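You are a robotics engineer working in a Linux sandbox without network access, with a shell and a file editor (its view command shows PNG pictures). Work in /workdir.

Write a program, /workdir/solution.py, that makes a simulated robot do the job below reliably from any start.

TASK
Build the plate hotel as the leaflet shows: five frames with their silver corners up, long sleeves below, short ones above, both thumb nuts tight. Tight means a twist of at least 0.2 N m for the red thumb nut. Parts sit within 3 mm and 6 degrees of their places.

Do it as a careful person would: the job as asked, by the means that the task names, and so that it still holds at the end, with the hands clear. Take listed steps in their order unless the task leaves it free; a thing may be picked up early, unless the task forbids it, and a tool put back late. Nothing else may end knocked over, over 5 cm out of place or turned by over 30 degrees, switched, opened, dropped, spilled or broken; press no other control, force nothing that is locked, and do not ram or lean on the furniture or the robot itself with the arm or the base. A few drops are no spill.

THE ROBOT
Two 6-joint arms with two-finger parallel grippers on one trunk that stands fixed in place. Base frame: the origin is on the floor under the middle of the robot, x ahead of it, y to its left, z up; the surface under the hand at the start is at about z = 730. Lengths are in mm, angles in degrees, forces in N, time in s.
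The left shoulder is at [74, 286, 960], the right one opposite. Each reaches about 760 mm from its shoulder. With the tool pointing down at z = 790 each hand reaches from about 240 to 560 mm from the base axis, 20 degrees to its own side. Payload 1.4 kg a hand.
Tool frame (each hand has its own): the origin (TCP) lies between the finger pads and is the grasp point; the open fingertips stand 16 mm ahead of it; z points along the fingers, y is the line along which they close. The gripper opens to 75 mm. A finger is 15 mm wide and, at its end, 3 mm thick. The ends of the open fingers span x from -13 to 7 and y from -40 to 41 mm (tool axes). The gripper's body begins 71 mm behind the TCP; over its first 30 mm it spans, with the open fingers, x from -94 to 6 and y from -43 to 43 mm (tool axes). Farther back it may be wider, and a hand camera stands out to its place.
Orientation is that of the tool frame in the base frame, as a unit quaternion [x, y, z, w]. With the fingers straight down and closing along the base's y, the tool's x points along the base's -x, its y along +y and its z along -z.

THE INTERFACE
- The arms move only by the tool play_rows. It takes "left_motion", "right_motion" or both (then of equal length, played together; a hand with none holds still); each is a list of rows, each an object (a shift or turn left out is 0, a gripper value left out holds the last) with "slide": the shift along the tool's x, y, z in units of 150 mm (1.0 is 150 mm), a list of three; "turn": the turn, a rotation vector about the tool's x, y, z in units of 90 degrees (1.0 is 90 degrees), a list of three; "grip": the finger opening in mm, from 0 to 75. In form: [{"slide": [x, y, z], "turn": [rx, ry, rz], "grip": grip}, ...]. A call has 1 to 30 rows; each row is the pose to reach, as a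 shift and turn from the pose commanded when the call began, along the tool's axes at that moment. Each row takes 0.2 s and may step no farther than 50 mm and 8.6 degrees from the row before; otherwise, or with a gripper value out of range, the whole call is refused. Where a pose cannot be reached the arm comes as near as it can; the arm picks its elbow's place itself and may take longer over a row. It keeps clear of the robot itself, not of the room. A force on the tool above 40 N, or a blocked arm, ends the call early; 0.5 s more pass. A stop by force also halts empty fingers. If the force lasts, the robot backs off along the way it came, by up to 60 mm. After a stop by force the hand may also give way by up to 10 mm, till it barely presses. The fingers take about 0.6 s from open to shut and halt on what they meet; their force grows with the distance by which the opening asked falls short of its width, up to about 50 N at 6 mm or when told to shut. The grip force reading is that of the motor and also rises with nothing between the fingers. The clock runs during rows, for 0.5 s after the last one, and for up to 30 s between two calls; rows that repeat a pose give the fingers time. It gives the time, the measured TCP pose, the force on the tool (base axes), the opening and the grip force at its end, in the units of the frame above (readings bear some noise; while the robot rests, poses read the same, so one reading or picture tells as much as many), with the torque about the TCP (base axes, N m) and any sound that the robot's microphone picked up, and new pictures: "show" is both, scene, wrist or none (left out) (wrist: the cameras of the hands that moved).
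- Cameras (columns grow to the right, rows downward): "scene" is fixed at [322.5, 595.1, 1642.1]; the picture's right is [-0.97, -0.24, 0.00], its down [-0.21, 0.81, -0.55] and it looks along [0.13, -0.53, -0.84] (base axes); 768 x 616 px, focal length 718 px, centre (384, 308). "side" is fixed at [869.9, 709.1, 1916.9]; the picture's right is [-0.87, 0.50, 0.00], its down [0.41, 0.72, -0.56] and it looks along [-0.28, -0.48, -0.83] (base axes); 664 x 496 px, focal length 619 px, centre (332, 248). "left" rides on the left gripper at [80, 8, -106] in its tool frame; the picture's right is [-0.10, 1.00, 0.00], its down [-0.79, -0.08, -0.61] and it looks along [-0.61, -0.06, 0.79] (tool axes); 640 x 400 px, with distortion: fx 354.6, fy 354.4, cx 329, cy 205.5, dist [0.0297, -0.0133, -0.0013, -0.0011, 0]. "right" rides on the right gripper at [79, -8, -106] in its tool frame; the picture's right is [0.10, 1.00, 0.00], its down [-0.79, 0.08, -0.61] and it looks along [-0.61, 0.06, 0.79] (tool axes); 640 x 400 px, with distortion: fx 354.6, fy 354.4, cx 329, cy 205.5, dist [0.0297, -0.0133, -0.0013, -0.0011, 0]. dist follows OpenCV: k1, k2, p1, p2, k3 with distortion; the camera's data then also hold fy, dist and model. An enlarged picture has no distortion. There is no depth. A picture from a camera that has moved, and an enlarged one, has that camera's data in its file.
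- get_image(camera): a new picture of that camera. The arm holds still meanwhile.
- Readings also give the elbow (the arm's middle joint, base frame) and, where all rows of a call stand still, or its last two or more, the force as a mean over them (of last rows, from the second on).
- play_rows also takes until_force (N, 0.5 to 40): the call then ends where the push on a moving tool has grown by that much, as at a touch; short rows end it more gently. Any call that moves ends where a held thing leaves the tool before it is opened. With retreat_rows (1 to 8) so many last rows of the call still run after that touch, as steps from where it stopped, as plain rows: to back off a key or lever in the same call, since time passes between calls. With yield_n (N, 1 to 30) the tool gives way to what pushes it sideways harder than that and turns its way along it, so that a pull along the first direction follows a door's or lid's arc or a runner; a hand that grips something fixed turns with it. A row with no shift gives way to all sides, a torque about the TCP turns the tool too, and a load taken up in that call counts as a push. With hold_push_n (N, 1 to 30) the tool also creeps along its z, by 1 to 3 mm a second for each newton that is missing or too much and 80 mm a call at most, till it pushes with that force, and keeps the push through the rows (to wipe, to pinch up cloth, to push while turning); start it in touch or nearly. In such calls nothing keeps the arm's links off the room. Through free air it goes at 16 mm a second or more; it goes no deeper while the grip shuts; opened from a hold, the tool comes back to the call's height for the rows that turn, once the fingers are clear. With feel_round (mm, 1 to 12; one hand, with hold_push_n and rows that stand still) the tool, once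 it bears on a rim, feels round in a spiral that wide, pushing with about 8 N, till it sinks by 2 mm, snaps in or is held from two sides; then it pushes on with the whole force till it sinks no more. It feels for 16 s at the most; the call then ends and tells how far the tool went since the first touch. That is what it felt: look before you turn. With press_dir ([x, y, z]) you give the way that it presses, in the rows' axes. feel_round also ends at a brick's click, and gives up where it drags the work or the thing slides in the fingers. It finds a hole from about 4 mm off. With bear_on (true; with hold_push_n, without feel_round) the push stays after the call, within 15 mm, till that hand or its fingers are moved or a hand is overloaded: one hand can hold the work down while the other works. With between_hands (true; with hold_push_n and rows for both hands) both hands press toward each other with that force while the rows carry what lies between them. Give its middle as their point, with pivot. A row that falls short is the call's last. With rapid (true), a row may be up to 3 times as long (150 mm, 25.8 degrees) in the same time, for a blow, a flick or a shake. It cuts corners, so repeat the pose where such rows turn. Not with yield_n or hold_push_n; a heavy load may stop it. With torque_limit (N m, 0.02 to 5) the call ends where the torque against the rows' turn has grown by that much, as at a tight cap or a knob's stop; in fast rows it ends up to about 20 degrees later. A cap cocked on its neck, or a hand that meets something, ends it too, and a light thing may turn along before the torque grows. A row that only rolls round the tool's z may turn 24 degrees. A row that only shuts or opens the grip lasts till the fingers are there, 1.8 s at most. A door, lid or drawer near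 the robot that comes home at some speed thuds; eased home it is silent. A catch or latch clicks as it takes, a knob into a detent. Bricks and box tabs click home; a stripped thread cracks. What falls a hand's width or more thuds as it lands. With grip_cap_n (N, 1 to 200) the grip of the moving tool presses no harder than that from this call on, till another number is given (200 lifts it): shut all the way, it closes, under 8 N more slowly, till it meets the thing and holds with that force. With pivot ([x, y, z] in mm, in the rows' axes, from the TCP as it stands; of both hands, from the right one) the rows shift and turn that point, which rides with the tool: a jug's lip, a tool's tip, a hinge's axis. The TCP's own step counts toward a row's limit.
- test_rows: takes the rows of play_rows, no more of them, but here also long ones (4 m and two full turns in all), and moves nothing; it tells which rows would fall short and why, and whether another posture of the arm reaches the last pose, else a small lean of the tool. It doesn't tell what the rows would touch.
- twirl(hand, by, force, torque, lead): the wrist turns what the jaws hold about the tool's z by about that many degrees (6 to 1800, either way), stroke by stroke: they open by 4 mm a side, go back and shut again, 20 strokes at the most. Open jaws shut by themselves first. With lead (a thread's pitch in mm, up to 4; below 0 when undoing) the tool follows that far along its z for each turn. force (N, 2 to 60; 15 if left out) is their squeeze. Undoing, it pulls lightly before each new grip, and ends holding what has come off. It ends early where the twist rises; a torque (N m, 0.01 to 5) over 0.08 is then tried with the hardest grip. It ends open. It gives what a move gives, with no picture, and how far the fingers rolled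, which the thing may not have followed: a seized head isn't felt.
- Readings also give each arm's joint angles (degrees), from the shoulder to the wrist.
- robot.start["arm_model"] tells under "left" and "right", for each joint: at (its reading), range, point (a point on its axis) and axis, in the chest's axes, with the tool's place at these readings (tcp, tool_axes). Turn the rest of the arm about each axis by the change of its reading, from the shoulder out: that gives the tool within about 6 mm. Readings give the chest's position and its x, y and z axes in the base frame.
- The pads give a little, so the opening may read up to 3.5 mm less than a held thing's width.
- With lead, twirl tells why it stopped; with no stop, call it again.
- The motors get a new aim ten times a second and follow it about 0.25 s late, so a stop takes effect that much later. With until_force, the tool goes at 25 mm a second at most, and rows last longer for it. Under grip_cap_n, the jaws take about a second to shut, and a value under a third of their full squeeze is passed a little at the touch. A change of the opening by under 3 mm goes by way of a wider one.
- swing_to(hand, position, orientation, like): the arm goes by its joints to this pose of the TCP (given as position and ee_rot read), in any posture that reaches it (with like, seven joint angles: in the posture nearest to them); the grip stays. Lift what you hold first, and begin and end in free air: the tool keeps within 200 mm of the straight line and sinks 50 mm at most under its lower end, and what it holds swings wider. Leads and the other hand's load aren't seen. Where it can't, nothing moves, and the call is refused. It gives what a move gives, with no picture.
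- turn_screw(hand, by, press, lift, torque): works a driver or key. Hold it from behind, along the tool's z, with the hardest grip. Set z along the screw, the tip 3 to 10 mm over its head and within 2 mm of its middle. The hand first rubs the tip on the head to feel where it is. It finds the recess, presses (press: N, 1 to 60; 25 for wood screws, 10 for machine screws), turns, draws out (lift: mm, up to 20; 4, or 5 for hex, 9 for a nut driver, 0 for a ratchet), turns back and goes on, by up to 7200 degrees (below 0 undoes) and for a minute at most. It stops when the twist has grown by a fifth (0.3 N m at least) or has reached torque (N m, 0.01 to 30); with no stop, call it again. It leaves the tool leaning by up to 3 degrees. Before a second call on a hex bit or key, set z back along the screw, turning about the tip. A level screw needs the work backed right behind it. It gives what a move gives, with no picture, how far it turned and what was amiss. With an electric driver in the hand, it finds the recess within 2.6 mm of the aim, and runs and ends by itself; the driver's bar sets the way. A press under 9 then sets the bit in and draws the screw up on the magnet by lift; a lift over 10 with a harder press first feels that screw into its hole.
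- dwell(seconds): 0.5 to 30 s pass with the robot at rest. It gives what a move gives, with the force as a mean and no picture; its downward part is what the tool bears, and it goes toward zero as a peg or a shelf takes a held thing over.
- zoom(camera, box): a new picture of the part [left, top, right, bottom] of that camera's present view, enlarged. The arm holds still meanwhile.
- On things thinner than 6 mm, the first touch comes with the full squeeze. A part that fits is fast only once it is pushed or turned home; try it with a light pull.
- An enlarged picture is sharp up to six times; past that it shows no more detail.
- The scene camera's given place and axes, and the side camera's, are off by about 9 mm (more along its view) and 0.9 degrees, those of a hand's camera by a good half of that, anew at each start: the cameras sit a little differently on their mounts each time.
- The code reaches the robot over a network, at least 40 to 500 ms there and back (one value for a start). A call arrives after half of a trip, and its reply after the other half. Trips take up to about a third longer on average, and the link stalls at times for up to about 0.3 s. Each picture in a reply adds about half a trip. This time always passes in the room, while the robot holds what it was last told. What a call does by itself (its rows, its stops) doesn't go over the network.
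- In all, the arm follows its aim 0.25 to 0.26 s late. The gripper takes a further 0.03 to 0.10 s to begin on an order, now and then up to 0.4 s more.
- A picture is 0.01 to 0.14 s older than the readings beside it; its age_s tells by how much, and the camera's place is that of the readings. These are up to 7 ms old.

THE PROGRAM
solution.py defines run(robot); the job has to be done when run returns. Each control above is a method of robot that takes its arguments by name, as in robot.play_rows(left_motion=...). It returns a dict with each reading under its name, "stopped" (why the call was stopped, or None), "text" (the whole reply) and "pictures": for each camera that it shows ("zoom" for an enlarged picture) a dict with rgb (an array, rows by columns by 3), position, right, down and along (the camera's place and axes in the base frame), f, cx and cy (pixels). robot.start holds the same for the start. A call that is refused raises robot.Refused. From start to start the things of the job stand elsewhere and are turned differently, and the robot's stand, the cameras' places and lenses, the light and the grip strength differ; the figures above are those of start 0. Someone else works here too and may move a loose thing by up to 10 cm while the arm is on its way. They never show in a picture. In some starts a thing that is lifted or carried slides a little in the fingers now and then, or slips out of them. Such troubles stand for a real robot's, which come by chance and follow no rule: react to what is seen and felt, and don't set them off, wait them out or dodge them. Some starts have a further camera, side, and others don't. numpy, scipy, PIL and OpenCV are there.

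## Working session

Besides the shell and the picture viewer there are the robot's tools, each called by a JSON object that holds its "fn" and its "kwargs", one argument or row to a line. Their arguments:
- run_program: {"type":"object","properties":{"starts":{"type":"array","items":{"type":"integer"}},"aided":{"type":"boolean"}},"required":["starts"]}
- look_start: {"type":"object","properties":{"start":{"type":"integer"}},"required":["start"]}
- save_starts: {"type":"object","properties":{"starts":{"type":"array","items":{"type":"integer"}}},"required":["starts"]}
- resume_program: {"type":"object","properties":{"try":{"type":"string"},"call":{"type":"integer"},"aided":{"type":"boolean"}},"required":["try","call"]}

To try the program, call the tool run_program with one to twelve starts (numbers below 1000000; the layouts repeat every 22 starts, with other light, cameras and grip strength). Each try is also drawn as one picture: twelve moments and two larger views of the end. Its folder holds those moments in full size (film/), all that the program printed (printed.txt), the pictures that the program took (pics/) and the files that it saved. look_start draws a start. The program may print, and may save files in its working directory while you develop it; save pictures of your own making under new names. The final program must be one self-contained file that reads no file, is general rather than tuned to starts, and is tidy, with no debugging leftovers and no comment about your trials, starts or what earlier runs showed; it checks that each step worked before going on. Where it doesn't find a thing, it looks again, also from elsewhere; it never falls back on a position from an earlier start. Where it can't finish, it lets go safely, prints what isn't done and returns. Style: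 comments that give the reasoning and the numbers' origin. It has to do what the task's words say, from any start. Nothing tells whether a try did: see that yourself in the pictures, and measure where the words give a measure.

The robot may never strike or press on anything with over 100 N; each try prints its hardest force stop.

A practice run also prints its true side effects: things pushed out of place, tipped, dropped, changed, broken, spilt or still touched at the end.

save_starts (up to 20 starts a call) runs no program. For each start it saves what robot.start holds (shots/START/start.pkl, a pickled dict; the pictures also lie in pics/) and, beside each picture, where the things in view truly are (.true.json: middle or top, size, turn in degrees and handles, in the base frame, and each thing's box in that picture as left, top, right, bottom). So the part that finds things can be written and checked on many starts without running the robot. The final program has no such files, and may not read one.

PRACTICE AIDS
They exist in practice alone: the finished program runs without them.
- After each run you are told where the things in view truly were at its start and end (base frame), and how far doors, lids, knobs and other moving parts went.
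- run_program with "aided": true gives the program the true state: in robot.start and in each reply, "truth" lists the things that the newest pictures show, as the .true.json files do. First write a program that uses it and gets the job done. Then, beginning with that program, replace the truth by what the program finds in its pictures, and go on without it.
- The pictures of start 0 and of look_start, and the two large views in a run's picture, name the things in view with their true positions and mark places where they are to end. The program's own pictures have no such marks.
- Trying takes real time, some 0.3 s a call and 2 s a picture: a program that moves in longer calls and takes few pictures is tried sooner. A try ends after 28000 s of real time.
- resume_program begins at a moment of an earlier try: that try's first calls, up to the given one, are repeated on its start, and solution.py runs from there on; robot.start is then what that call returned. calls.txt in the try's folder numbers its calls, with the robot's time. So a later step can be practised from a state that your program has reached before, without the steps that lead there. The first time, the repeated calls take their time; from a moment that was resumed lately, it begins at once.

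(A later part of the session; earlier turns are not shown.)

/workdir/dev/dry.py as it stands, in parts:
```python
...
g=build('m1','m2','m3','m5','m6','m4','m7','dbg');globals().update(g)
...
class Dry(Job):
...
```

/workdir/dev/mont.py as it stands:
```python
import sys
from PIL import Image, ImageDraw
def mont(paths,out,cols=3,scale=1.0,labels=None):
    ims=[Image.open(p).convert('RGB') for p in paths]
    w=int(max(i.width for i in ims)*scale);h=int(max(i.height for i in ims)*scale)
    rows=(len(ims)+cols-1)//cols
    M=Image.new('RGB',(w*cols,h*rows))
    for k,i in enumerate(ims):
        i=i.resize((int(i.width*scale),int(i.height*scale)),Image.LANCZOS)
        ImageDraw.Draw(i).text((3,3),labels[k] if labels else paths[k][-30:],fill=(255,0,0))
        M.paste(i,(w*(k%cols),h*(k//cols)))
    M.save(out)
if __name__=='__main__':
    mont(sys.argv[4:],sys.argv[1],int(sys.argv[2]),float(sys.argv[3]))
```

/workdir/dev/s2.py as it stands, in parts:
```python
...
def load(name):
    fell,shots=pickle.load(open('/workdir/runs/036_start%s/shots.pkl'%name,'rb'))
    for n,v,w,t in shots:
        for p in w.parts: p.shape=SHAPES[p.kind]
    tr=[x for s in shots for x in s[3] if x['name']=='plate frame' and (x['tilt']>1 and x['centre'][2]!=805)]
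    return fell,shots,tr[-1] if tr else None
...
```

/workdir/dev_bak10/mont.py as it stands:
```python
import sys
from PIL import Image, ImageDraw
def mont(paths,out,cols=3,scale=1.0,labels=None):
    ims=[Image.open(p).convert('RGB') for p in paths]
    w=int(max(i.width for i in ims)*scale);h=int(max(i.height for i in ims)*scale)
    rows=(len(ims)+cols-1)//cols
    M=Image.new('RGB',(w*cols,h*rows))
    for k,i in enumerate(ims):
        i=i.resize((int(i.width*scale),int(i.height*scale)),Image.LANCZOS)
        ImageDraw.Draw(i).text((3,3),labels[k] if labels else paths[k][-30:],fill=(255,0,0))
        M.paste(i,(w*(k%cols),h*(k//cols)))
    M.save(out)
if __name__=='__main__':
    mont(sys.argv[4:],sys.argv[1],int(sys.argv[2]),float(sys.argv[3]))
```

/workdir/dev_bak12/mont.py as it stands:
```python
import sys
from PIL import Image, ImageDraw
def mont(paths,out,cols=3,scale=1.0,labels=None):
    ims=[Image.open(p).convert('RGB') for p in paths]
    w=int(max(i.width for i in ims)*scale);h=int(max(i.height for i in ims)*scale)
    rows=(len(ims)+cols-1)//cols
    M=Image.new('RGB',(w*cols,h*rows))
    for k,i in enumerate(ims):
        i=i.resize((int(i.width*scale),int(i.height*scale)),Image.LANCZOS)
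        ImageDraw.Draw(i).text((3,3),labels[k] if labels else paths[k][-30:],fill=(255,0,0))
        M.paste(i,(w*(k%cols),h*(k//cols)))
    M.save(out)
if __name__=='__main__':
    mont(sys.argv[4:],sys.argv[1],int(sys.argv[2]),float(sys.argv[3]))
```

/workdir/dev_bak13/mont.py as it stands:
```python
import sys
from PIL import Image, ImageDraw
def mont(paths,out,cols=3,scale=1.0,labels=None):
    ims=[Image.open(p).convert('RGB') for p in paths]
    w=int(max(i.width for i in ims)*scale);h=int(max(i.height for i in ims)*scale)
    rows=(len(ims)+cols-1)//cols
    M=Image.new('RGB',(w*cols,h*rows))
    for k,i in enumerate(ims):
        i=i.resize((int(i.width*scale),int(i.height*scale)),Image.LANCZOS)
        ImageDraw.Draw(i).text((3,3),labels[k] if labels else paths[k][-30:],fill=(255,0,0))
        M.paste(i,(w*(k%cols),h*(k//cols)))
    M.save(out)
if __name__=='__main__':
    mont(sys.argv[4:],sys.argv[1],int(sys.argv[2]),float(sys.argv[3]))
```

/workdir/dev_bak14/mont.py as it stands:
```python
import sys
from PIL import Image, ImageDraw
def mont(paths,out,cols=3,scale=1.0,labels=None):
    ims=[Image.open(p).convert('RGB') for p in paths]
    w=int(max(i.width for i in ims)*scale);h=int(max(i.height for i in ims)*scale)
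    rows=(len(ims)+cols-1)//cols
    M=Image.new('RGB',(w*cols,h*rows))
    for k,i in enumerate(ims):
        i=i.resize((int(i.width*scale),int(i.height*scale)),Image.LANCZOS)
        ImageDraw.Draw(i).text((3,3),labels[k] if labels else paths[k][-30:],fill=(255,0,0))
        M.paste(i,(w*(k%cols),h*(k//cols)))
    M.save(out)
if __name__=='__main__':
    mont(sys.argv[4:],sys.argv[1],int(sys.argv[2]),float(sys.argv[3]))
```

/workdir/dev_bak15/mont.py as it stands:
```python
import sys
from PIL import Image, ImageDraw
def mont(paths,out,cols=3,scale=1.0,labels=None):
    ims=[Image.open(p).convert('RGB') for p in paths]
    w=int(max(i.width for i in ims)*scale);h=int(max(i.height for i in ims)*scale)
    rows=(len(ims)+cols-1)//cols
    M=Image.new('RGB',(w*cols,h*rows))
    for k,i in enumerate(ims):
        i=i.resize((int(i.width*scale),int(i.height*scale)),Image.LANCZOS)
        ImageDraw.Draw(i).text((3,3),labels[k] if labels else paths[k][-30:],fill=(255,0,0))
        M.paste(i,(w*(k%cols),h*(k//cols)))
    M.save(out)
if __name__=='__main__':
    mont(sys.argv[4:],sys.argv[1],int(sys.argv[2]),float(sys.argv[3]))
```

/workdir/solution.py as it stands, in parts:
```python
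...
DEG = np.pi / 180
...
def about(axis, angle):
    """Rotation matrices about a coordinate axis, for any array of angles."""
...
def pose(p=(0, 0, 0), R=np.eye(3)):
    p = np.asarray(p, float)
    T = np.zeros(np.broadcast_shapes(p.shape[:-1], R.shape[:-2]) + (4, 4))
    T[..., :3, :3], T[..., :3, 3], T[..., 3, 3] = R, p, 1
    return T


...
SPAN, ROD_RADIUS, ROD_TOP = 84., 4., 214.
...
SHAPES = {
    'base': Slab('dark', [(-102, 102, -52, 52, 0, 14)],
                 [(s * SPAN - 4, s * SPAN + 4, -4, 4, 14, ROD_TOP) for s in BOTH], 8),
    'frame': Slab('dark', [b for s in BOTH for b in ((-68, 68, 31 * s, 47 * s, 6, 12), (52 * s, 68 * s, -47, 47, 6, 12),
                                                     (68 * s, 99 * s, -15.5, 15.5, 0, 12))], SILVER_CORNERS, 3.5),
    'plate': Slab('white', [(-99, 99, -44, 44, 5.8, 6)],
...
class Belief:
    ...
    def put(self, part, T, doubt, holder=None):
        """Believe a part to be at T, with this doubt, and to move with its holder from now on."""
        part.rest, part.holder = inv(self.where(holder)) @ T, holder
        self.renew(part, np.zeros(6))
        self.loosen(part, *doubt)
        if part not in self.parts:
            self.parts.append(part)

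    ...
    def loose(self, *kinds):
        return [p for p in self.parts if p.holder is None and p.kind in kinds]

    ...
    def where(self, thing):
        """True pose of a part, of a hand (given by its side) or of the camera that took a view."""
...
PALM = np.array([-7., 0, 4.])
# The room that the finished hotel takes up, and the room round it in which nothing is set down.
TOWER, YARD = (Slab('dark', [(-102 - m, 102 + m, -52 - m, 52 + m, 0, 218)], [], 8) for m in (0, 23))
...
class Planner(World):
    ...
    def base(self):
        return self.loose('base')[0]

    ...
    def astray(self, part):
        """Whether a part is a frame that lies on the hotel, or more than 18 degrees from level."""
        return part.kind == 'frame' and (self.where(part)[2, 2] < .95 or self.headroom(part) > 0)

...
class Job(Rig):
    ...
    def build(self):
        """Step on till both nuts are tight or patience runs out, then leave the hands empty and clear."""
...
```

View /workdir/runs/040_start2208/film.png

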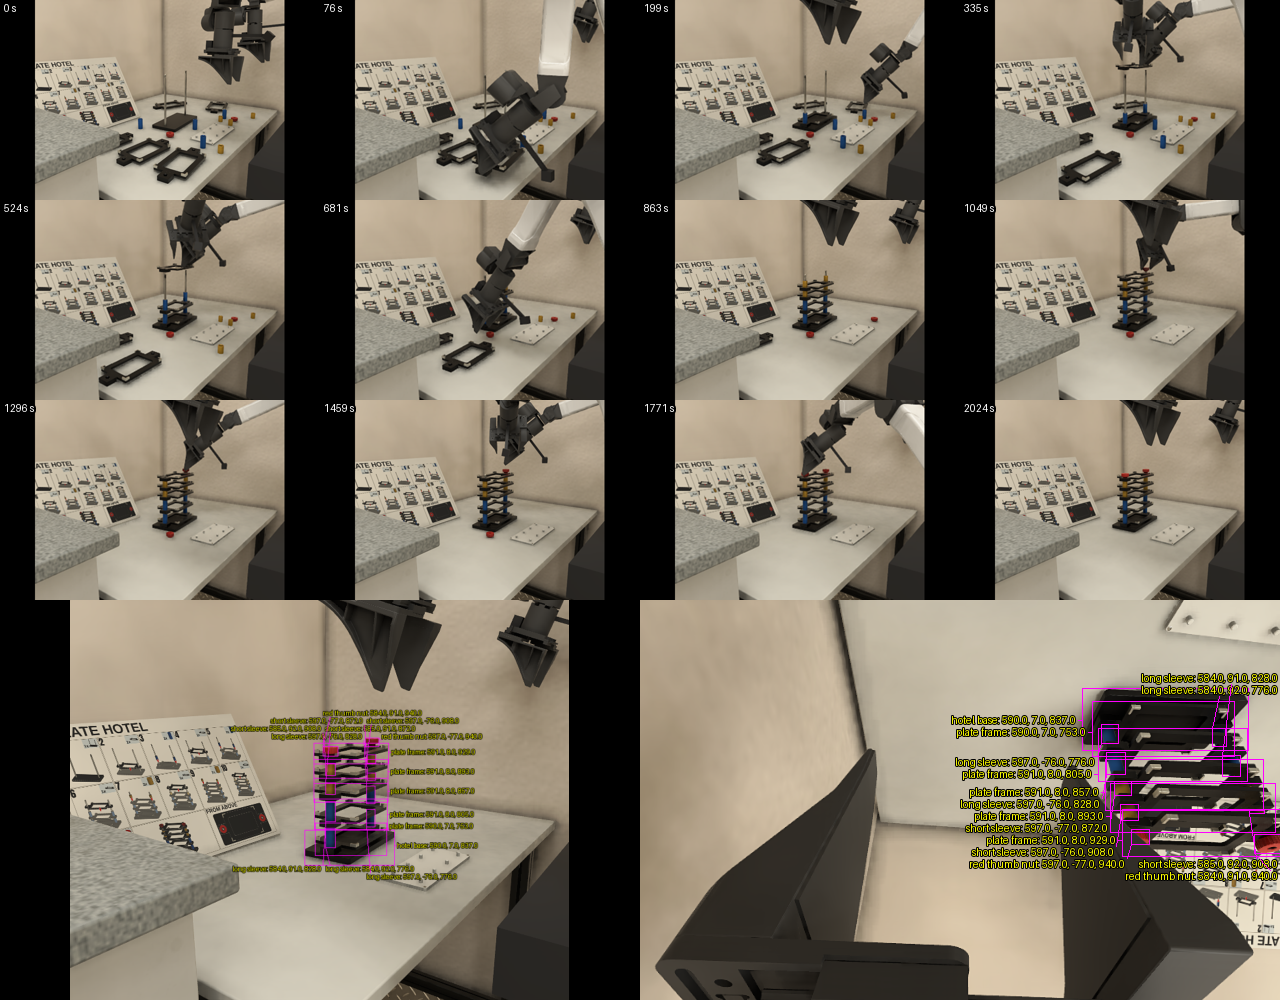

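```bash
cd /workdir; rm -f /tmp/m.png; files=""; for d in runs/040_start*; do f=$(ls $d/pics/*.png | sort -t/ -k4 -n | tail -1); files="$files $f"; done; echo $files; python3 dev/mont.py /tmp/m.png 3 0.85 $files; ls runs/040_start2213/pics | wc -l; ls runs/040_start2213/pics/*.png | xargs -n1 basename | sort -n | tr '\n' ' ' | cut -c1-900
```

```text
runs/040_start2202/pics/924_left.png runs/040_start2203/pics/933_right.png runs/040_start2204/pics/1120_right.png runs/040_start2207/pics/899_right.png runs/040_start2208/pics/1019_right.png runs/040_start2213/pics/890_right.png runs/040_start2215/pics/892_right.png runs/040_start2219/pics/893_right.png runs/040_start2220/pics/927_right.png runs/040_start2221/pics/928_right.png runs/040_start2227/pics/937_right.png runs/040_start2236/pics/994_right.png
296
000_left.png 000_right.png 000_scene.png 000_side.png 008_left.png 010_left.png 013_left.png 017_right.png 019_right.png 022_right.png 024_right.png 027_scene.png 028_right.png 029_left.png 030_side.png 031_scene.png 035_left.png 043_left.png 051_left.png 052_scene.png 056_left.png 060_right.png 073_left.png 074_right.png 075_scene.png 081_right.png 091_right.png 096_right.png 097_left.png 098_zoom.png 109_left.png 110_scene.png 116_right.png 125_right.png 130_right.png 131_left.png 132_zoom.png 141_left.png 142_scene.png 147_left.png 154_left.png 159_left.png 160_right.png 161_zoom.png 170_right.png 171_scene.png 176_left.png 184_left.png 189_left.png 190_right.png 191_zoom.png 196_left.png 197_right.png 198_zoom.png 210_right.png 211_scene.png 216_right.png 224_right.png 228_right.png 229_left.png 230_zoom.png 239_left.png 240_scene.png 245_left.png 252_left.png 257_left.png 258_right.
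```

View /tmp/m.png

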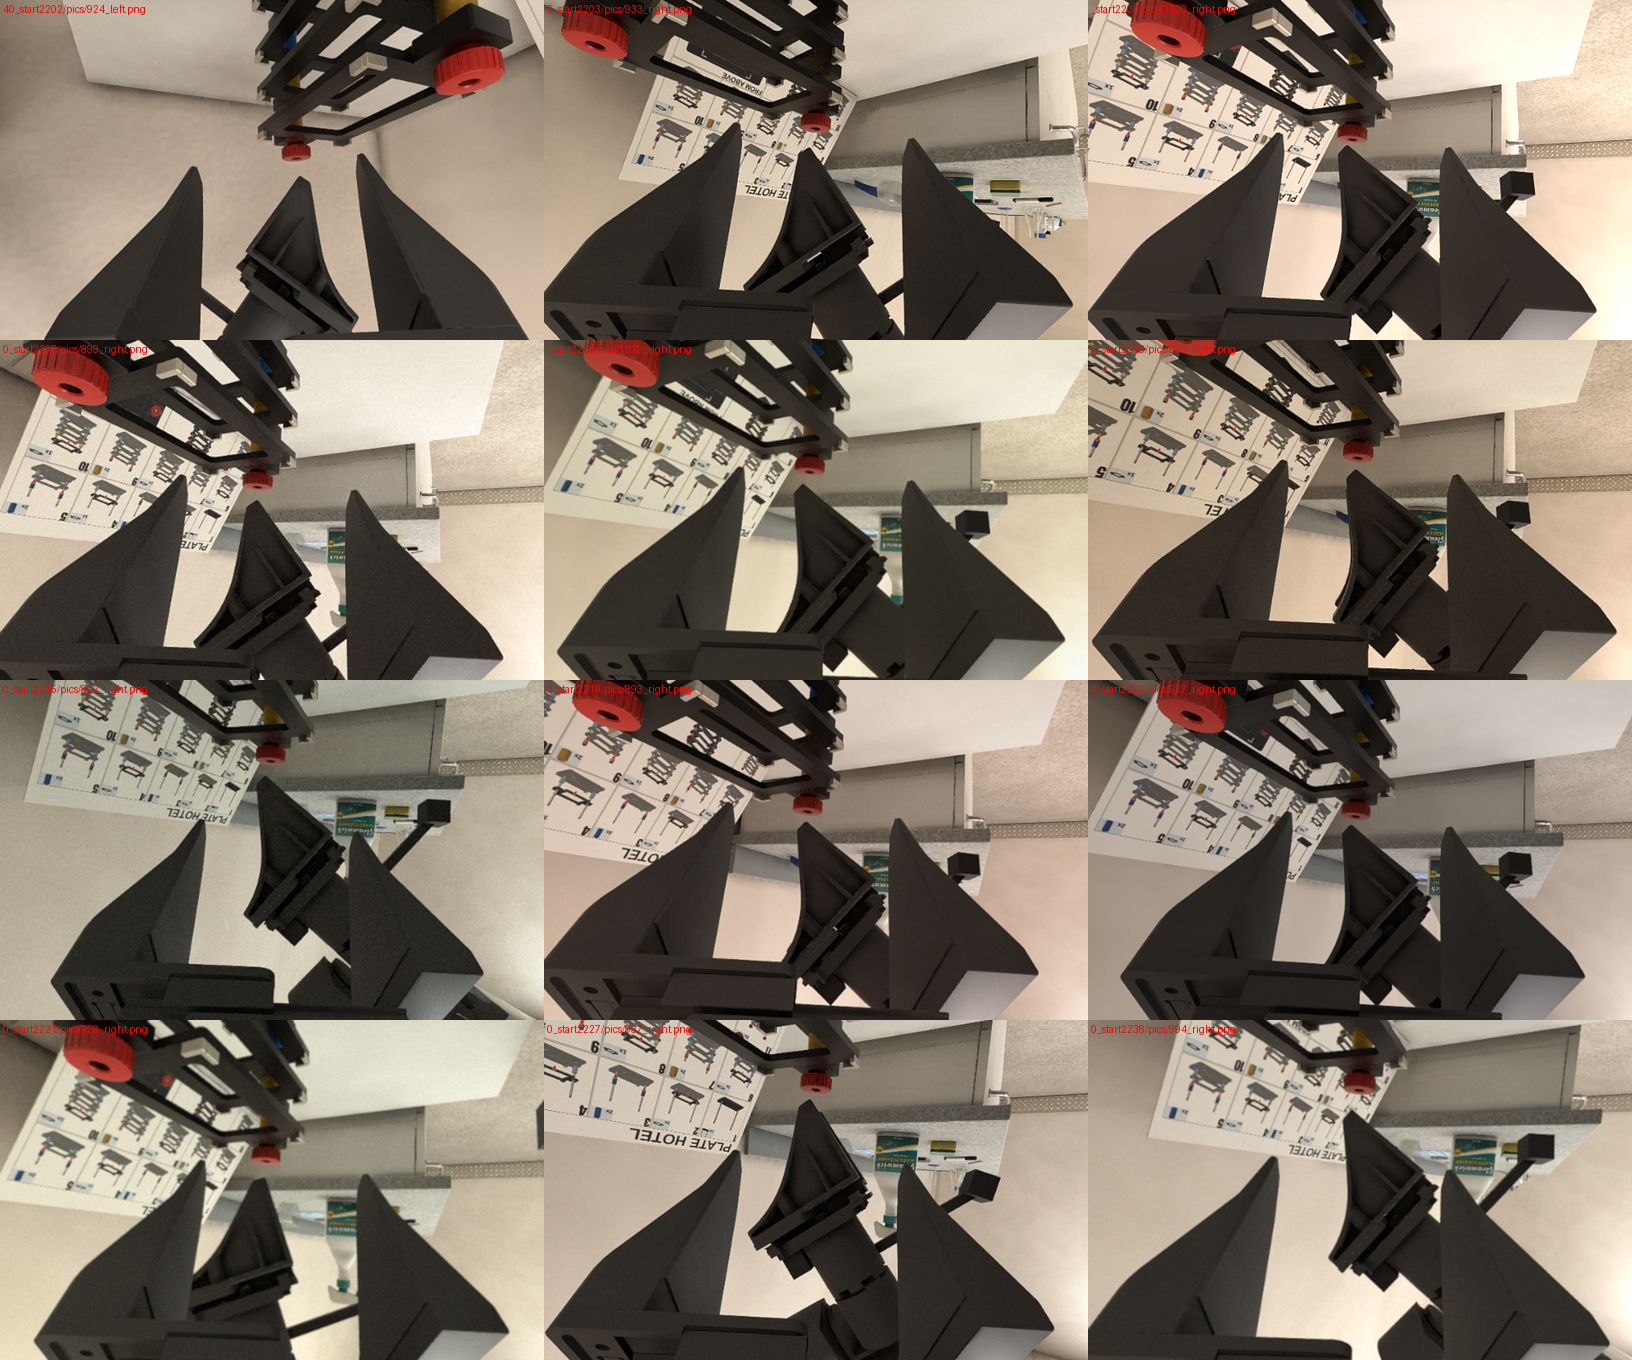

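```bash
cd /workdir/runs; awk '$2>725 && $2<800' 040_start2207/calls.txt | grep -n 'image\|zoom' | tr '\n' ';'; echo; awk '$2>625 && $2<700' 040_start2213/calls.txt | cut -c1-60 | tr '\n' ';'; echo; python3 - <<'EOF'
import json,glob,os
for d,a,b in (('040_start2207',725,800),('040_start2213',625,700)):
    fs=sorted(glob.glob(d+'/pics/*.json'),key=lambda f:int(os.path.basename(f).split('_')[0]))
    print(json.load(open(fs[20])).keys())
    print([os.path.basename(f)[:-5] for f in fs if 330<int(os.path.basename(f).split('_')[0])<470])
EOF
grep -n -B12 -A3 'cannot reach so far' /workdir/solution.py
```

```text
4:401 732.1 s get_image;5:402 732.6 s get_image;6:403 733.2 s zoom;13:410 744.5 s get_image;14:411 745.0 s get_image;19:416 758.0 s get_image;29:426 777.9 s get_image;32:429 786.5 s get_image;38:435 798.5 s get_image;
388 626.2 s play_rows;389 628.1 s play_rows;390 629.7 s play_rows;391 630.7 s play_rows;392 632.5 s play_rows;393 634.4 s play_rows;394 634.5 s get_image;395 638.4 s play_rows;396 641.8 s play_rows;397 643.6 s play_rows;398 643.7 s get_image;399 644.0 s get_image;400 644.2 s zoom;401 645.5 s play_rows;402 646.5 s play_rows;403 647.7 s play_rows;404 649.5 s play_rows;405 652.2 s play_rows;406 654.4 s play_rows;407 655.4 s play_rows;408 657.4 s play_rows;409 660.0 s play_rows;410 660.1 s get_image;411 660.3 s get_image;412 661.8 s swing_to;413 665.5 s play_rows;414 666.4 s swing_to;415 672.4 s play_rows;416 672.5 s get_image;417 673.7 s swing_to;418 674.7 s play_rows;419 675.5 s swing_to;420 681.8 s play_rows;421 681.9 s get_image;422 683.8 s swing_to;423 689.1 s play_rows;424 689.2 s get_image;425 691.3 s play_rows;426 693.0 s play_rows;427 694.3 s play_rows;428 695.3 s play_rows;429 697.1 s play_rows;430 698.9 s play_rows;431 699.0 s get_image;
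dict_keys(['position', 'right', 'down', 'along', 'f', 'cx', 'cy', 'age_s'])
['332_right', '333_scene', '338_right', '345_right', '350_right', '351_left', '352_zoom', '359_left', '360_scene', '365_left', '372_left', '377_left', '378_right', '379_zoom', '383_left', '384_right', '385_zoom', '396_right', '397_scene', '402_right', '409_right', '413_right', '414_left', '415_zoom', '426_left', '427_scene', '432_left', '438_left', '442_left', '443_right', '444_zoom', '452_right', '453_scene', '458_right', '468_scene']
dict_keys(['position', 'right', 'down', 'along', 'f', 'cx', 'cy', 'fy', 'dist', 'model', 'age_s'])
['332_left', '333_scene', '338_left', '344_left', '349_left', '350_right', '351_zoom', '358_right', '359_scene', '364_left', '371_left', '376_left', '377_right', '378_zoom', '383_left', '384_right', '385_zoom', '396_right', '397_scene', '402_right', '409_right', '413_right', '414_left', '415_zoom', '423_left', '424_scene', '429_left', '436_left', '440_left', '441_right', '442_zoom', '453_right', '454_scene', '459_right', '464_scene', '467_right']
1822-        self.send(tracks, grip, **options)
1823-        for side in paths if free else ():
1824-            arm = self.arms[side]
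1825-            # The friction model errs by up to about 2 degrees; twice that means that something is in the way.
1826-            if abs(arm.strain()).max() > 4 * DEG:
1827-                arm.astray = True
1828-                raise Mishap('the %s arm is held up' % side)
1829-
1830-    def go(self, side, T, stride=30., **options):
1831-        """Move a hand along the straight line to a pose."""
1832-        q, room = ik(side, blend(self.world.where(side), T, 6))
1833-        if room[-1] < 3:
1834:            raise Mishap('the %s hand cannot reach so far' % side)
1835-        self.follow({side: paced(side, np.r_[[self.world.joints(side)], q], stride)}, **options)
1836-
1837-    def rise(self, side, height, stride):
```

```bash
cd /workdir/runs; rm -f /tmp/m.png; python3 ../dev/mont.py /tmp/m.png 3 0.8 040_start2207/pics/{453_scene,458_right,468_scene}.png $(ls 040_start2207/pics/47[0-9]_*.png | head -1) 040_start2213/pics/{454_scene,459_right,464_scene,467_right}.png; sed -n '411,428p' 040_start2207/calls.txt
```

```text
411 745.0 s get_image
412 746.7 s swing_to
413 750.1 s play_rows
414 751.2 s swing_to
415 757.7 s play_rows
416 758.0 s get_image
417 761.5 s play_rows
418 763.3 s play_rows
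419 764.9 s play_rows
420 765.9 s swing_to
421 767.1 s play_rows
422 768.1 s swing_to
423 769.4 s play_rows
424 776.2 s play_rows
425 777.6 s play_rows
426 777.9 s get_image
427 779.8 s swing_to
428 786.2 s play_rows
```

View /tmp/m.png

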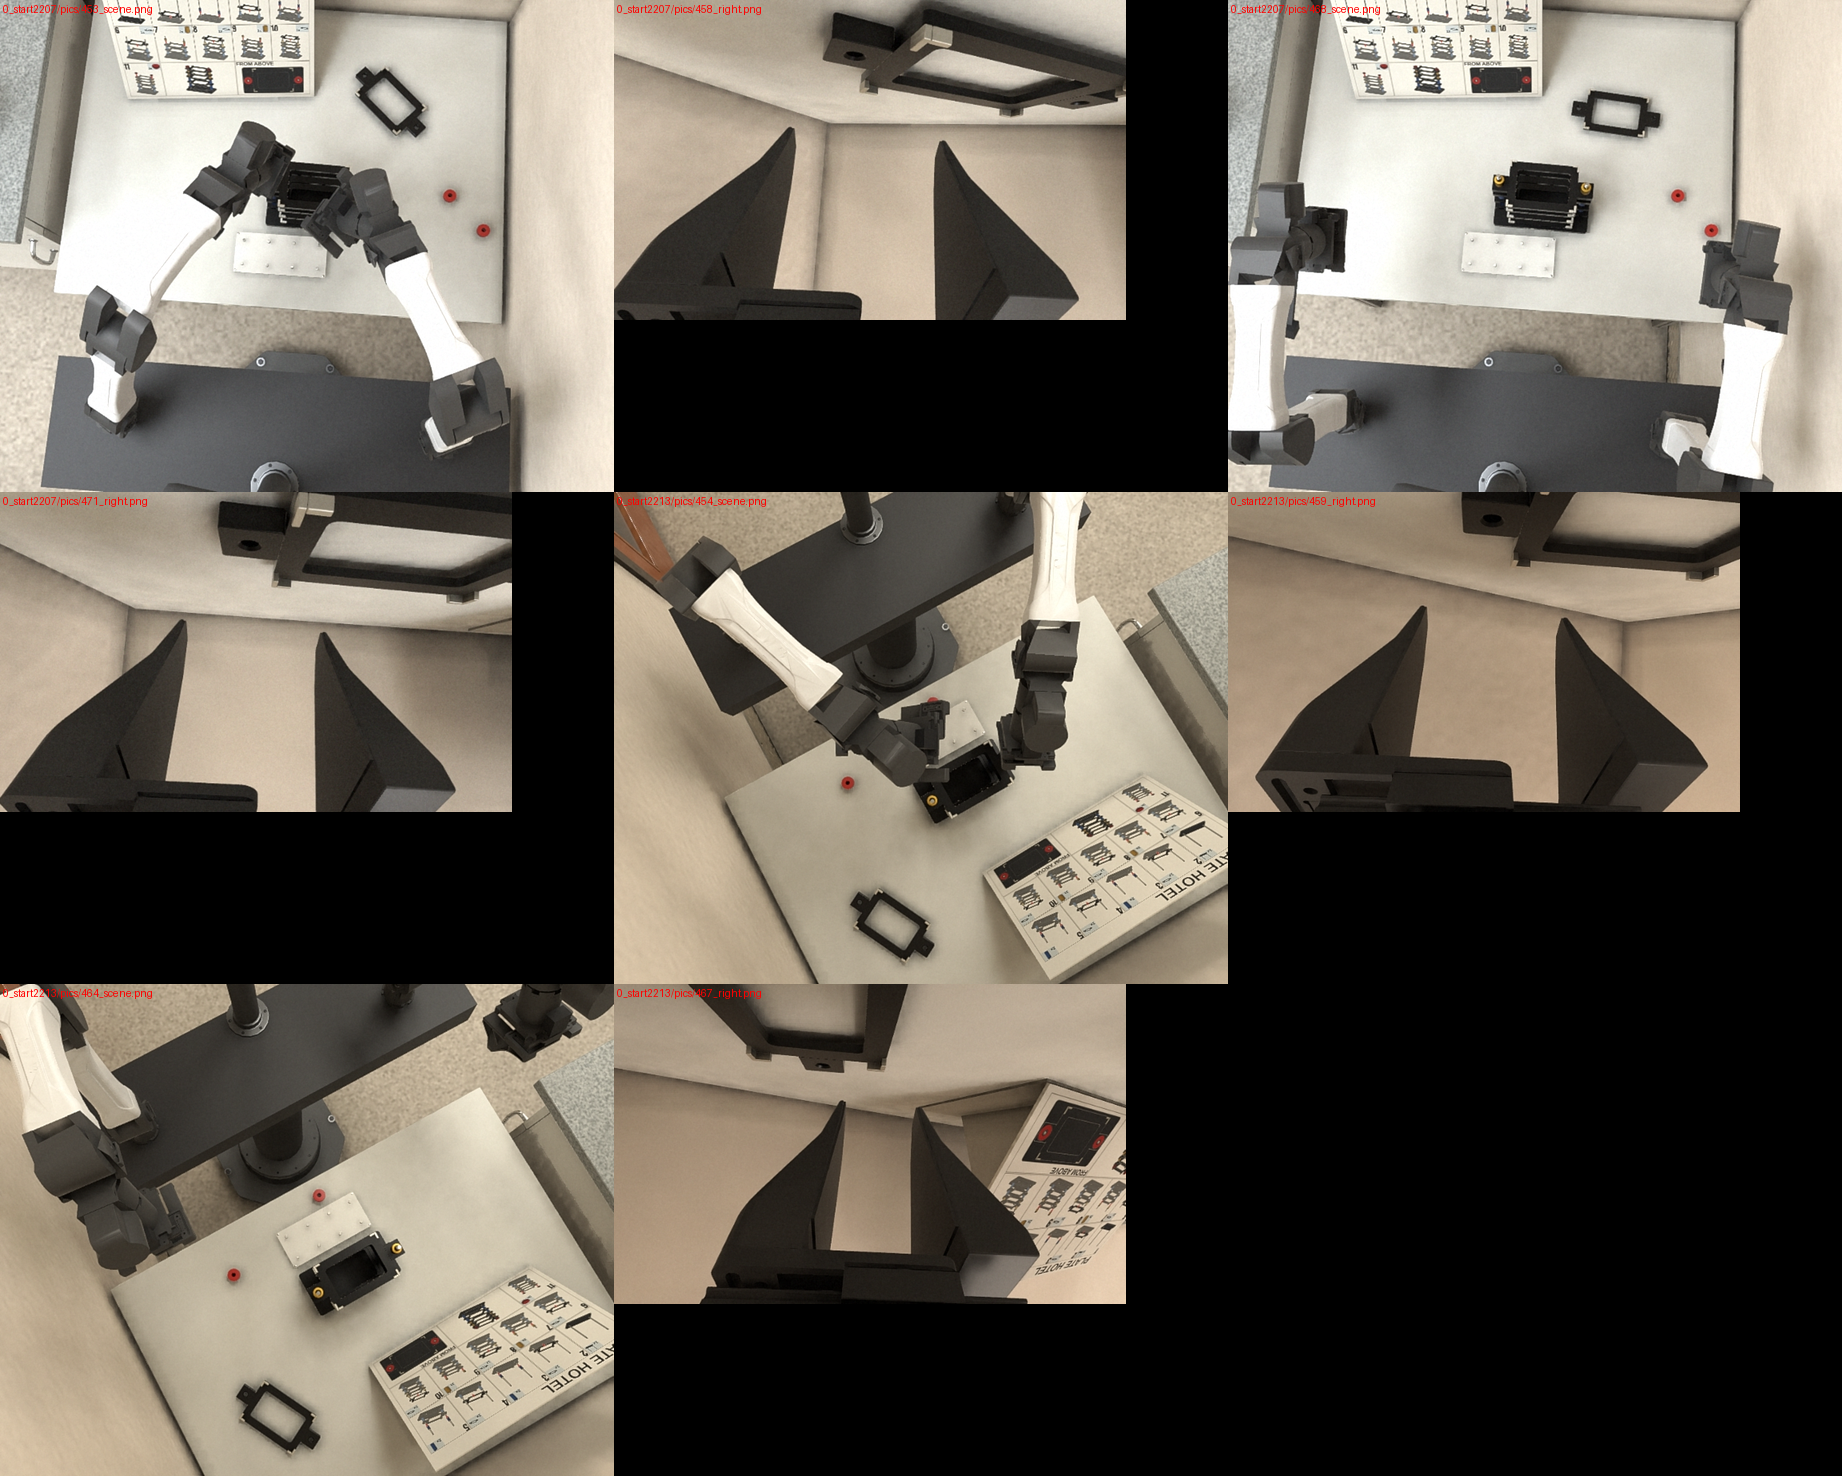

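```bash
cd /workdir/dev; cat > s14.py <<'EOF'
"""planning-only check of the rescue of a fallen frame"""
import dry,sys,io,contextlib,time
from dry import *
class Stop(BaseException): pass
def case(n,name):
    dry.g['OUT'][0]=open('/tmp/s14_%d_%s.txt'%(n,name),'w');j=Dry(n);w=j.world;B=w.where(w.base());f=w.loose('frame')[0]
    T={'perch':B@pose([0,3,ROD_TOP-1],about(1,3*DEG)),
       'onbase':B@pose([0,0,SHAPES['base'].height],about(2,80*DEG)),
       'lean':B@pose([0,0,SHAPES['base'].height+22],about(2,90*DEG)@about(0,25*DEG))}[name]
    w.put(f,T,(0,));orig=j.set_down
    def sd(*a):
        orig(*a);print('set down',w.where(f)[:3,3].round(1),w.where(f)[2,2].round(3),'astray',w.astray(f),file=sys.stderr)
        if not w.astray(f): raise Stop
    j.set_down=sd;buf=io.StringIO()
    try:
        with contextlib.redirect_stdout(buf): j.build()
    except Stop: print(n,name,'rescued',j.ev)
    except SystemExit: print(n,name,'gave up',j.ev,buf.getvalue())
for n in map(int,sys.argv[1:]):
    for name in ('perch','onbase','lean'): case(n,name)
EOF
export OMP_NUM_THREADS=1; (timeout 200 python3 s14.py 3 10 > /tmp/a.txt 2>&1 & timeout 200 python3 s14.py 2 9 > /tmp/b.txt 2>&1; wait); cat /tmp/a.txt /tmp/b.txt; grep -l CRASH /tmp/s14_*.txt; cd ..; cmp solution.py runs/040_start2236/solution.py && echo "solution.py is the tried one"
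```

```text
set down [ 660. -380.  730.] 1.0 astray False
set down [ 620. -300.  730.] 1.0 astray False
set down [ 360. -240.  730.] 1.0 astray False
set down [ 660. -440.  730.] 1.0 astray False
set down [ 420. -180.  730.] 1.0 astray False
set down [ 660. -420.  730.] 1.0 astray False
3 perch rescued ['(Rf50)']
3 onbase rescued ['(Rf35)']
3 lean rescued ['(Rf25)']
10 perch rescued ['(Rf50)']
10 onbase rescued ['(Rf45)']
10 lean rescued ['(Rf54)']
set down [ 680. -360.  730.] 1.0 astray False
set down [660. 240. 730.] 1.0 astray False
set down [660. 260. 730.] 1.0 astray False
set down [ 540. -260.  730.] 1.0 astray False
set down [ 540. -260.  730.] 1.0 astray False
set down [540. 260. 730.] 1.0 astray False
2 perch rescued ['(Rf50)']
2 onbase rescued ['(Lf50)']
2 lean rescued ['(Lf35)']
9 perch rescued ['(Rf45)']
9 onbase rescued ['(Rf35)']
9 lean rescued ['(Lf25)']
solution.py is the tried one
```

```bash
cd /workdir/runs; for d in 0[1-3]*_start*; do s=${d#*start}; n=$(grep -a -h '^At ' $d/printed.txt 2>/dev/null | grep -c -i 'left the\|slip\|fell\|dropped\|not seen in the hand'); [ "$n" -gt 0 ] && echo "$d layout $((s%22)) slips $n: $(grep -a -h '^At ' $d/printed.txt | grep -i 'left the\|slip\|fell\|dropped\|not seen in the hand' | cut -c1-60 | head -3 | tr '\n' ' ')"; done | cut -c1-220; echo; ls -d 035* | tr '\n' ' '; echo; ls -d *_start* | sed 's/.*start//' | sort -n | uniq | awk '$1>2221' | tr '\n' ' '
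```

```text
018_start19 layout 19 slips 2: At 72 s: a move was stopped: stopped in row 11 (right hand): At 105 s: a move was stopped: stopped in row 10 (left hand): 
018_start9 layout 9 slips 1: At 101 s: a move was stopped: stopped in row 5 (left hand):  
019_start19 layout 19 slips 2: At 308 s: a move was stopped: stopped in row 9 (right hand): At 332 s: a move was stopped: stopped in row 5 (right hand): 
019_start2 layout 2 slips 1: At 1338 s: a move was stopped: stopped in row 5 (right hand) 
019_start9 layout 9 slips 3: At 75 s: a move was stopped: stopped in row 6 (right hand):  At 1133 s: a move was stopped: stopped in row 22 (right hand At 1162 s: a move was stopped: stopped in row 12 (left hand) 
020_start10 layout 10 slips 1: At 1371 s: stopped in row 14 (right hand): the held thing le 
020_start5 layout 5 slips 3: At 1648 s: stopped in row 16 (right hand): the held thing le At 1710 s: stopped in row 9 (right hand): the held thing lef At 1811 s: stopped in row 9 (right hand): the held thing lef 
021_start15 layout 15 slips 1: At 248 s: the frame is not seen in the hand. 
021_start3 layout 3 slips 3: At 490 s: stopped in row 6 (right hand): the held thing left At 656 s: the frame has slipped out. At 739 s: stopped in row 5 (right hand): the held thing left 
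021_start4 layout 4 slips 1: At 247 s: stopped in row 6 (right hand): the held thing left 
022_start46 layout 2 slips 1: At 230 s: stopped in row 6 (left hand): the held thing left  
022_start51 layout 7 slips 1: At 423 s: the frame is not seen in the hand. 
022_start53 layout 9 slips 1: At 65 s: the long sleeve is not seen in the hand. 
022_start55 layout 11 slips 1: At 241 s: the frame is not seen in the hand. 
022_start58 layout 14 slips 1: At 948 s: stopped in row 9 (right hand): the held thing left 
022_start61 layout 17 slips 1: At 488 s: stopped in row 13 (left hand): the held thing left 
022_start64 layout 20 slips 1: At 1606 s: stopped in row 10 (left hand): the held thing lef 
030_start81 layout 15 slips 2: At 106 s: stopped in row 6 (left hand): the held thing left  At 141 s: stopped in row 5 (left hand): the held thing left  
030_start86 layout 20 slips 2: At 112 s: the frame is not seen in the hand. At 458 s: the frame has slipped out. 
032_start176 layout 0 slips 1: At 623 s: stopped in row 10 (left hand): the held thing left 
032_start187 layout 11 slips 1: At 817 s: stopped in row 1 (right hand): the held thing left 
032_start188 layout 12 slips 2: At 633 s: stopped in row 6 (left hand): the held thing left  At 796 s: stopped in row 6 (left hand): the held thing left  
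032_start190 layout 14 slips 2: At 78 s: the frame is not seen in the hand. At 1489 s: the thumb nut is not seen in the hand. 
032_start194 layout 18 slips 2: At 248 s: stopped in row 14 (right hand): the held thing lef At 625 s: stopped in row 12 (left hand): the held thing left 
034_start1027 layout 15 slips 2: At 270 s: stopped in row 6 (left hand): the held thing left  At 631 s: stopped in row 10 (left hand): the held thing left 
034_start146 layout 14 slips 1: At 62 s: the thumb nut is not seen in the hand. 
035_start2200 layout 0 slips 1: At 278 s: stopped in row 6 (left hand): the held thing left  
035_start2201 layout 1 slips 2: At 800 s: stopped in row 5 (right hand): the held thing left At 877 s: the thumb nut has slipped out. 
035_start2205 layout 5 slips 1: At 112 s: stopped in row 6 (left hand): the held thing left  
035_start2217 layout 17 slips 1: At 1520 s: the thumb nut has slipped out. 
037_start3105 layout 3 slips 1: At 191 s: stopped in row 6 (left hand): the held thing left  
038_start3206 layout 16 slips 1: At 71 s: stopped in row 6 (left hand): the held thing left t 
038_start52 layout 8 slips 1: At 335 s: stopped in row 1 (left hand): the held thing left  
039_start3200 layout 10 slips 1: At 70 s: the frame is not seen in the hand. 
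039_start3201 layout 11 slips 1: At 68 s: the frame is not seen in the hand. 

035_start2200 035_start2201 035_start2205 035_start2206 035_start2209 035_start2210 035_start2211 035_start2212 035_start2214 035_start2216 035_start2217 035_start2218 
2227 2236 3083 3088 3090 3105 3110 3112 3127 3132 3134 3149 3154 3156 3200 3201 3203 3206 3208 3211 
```

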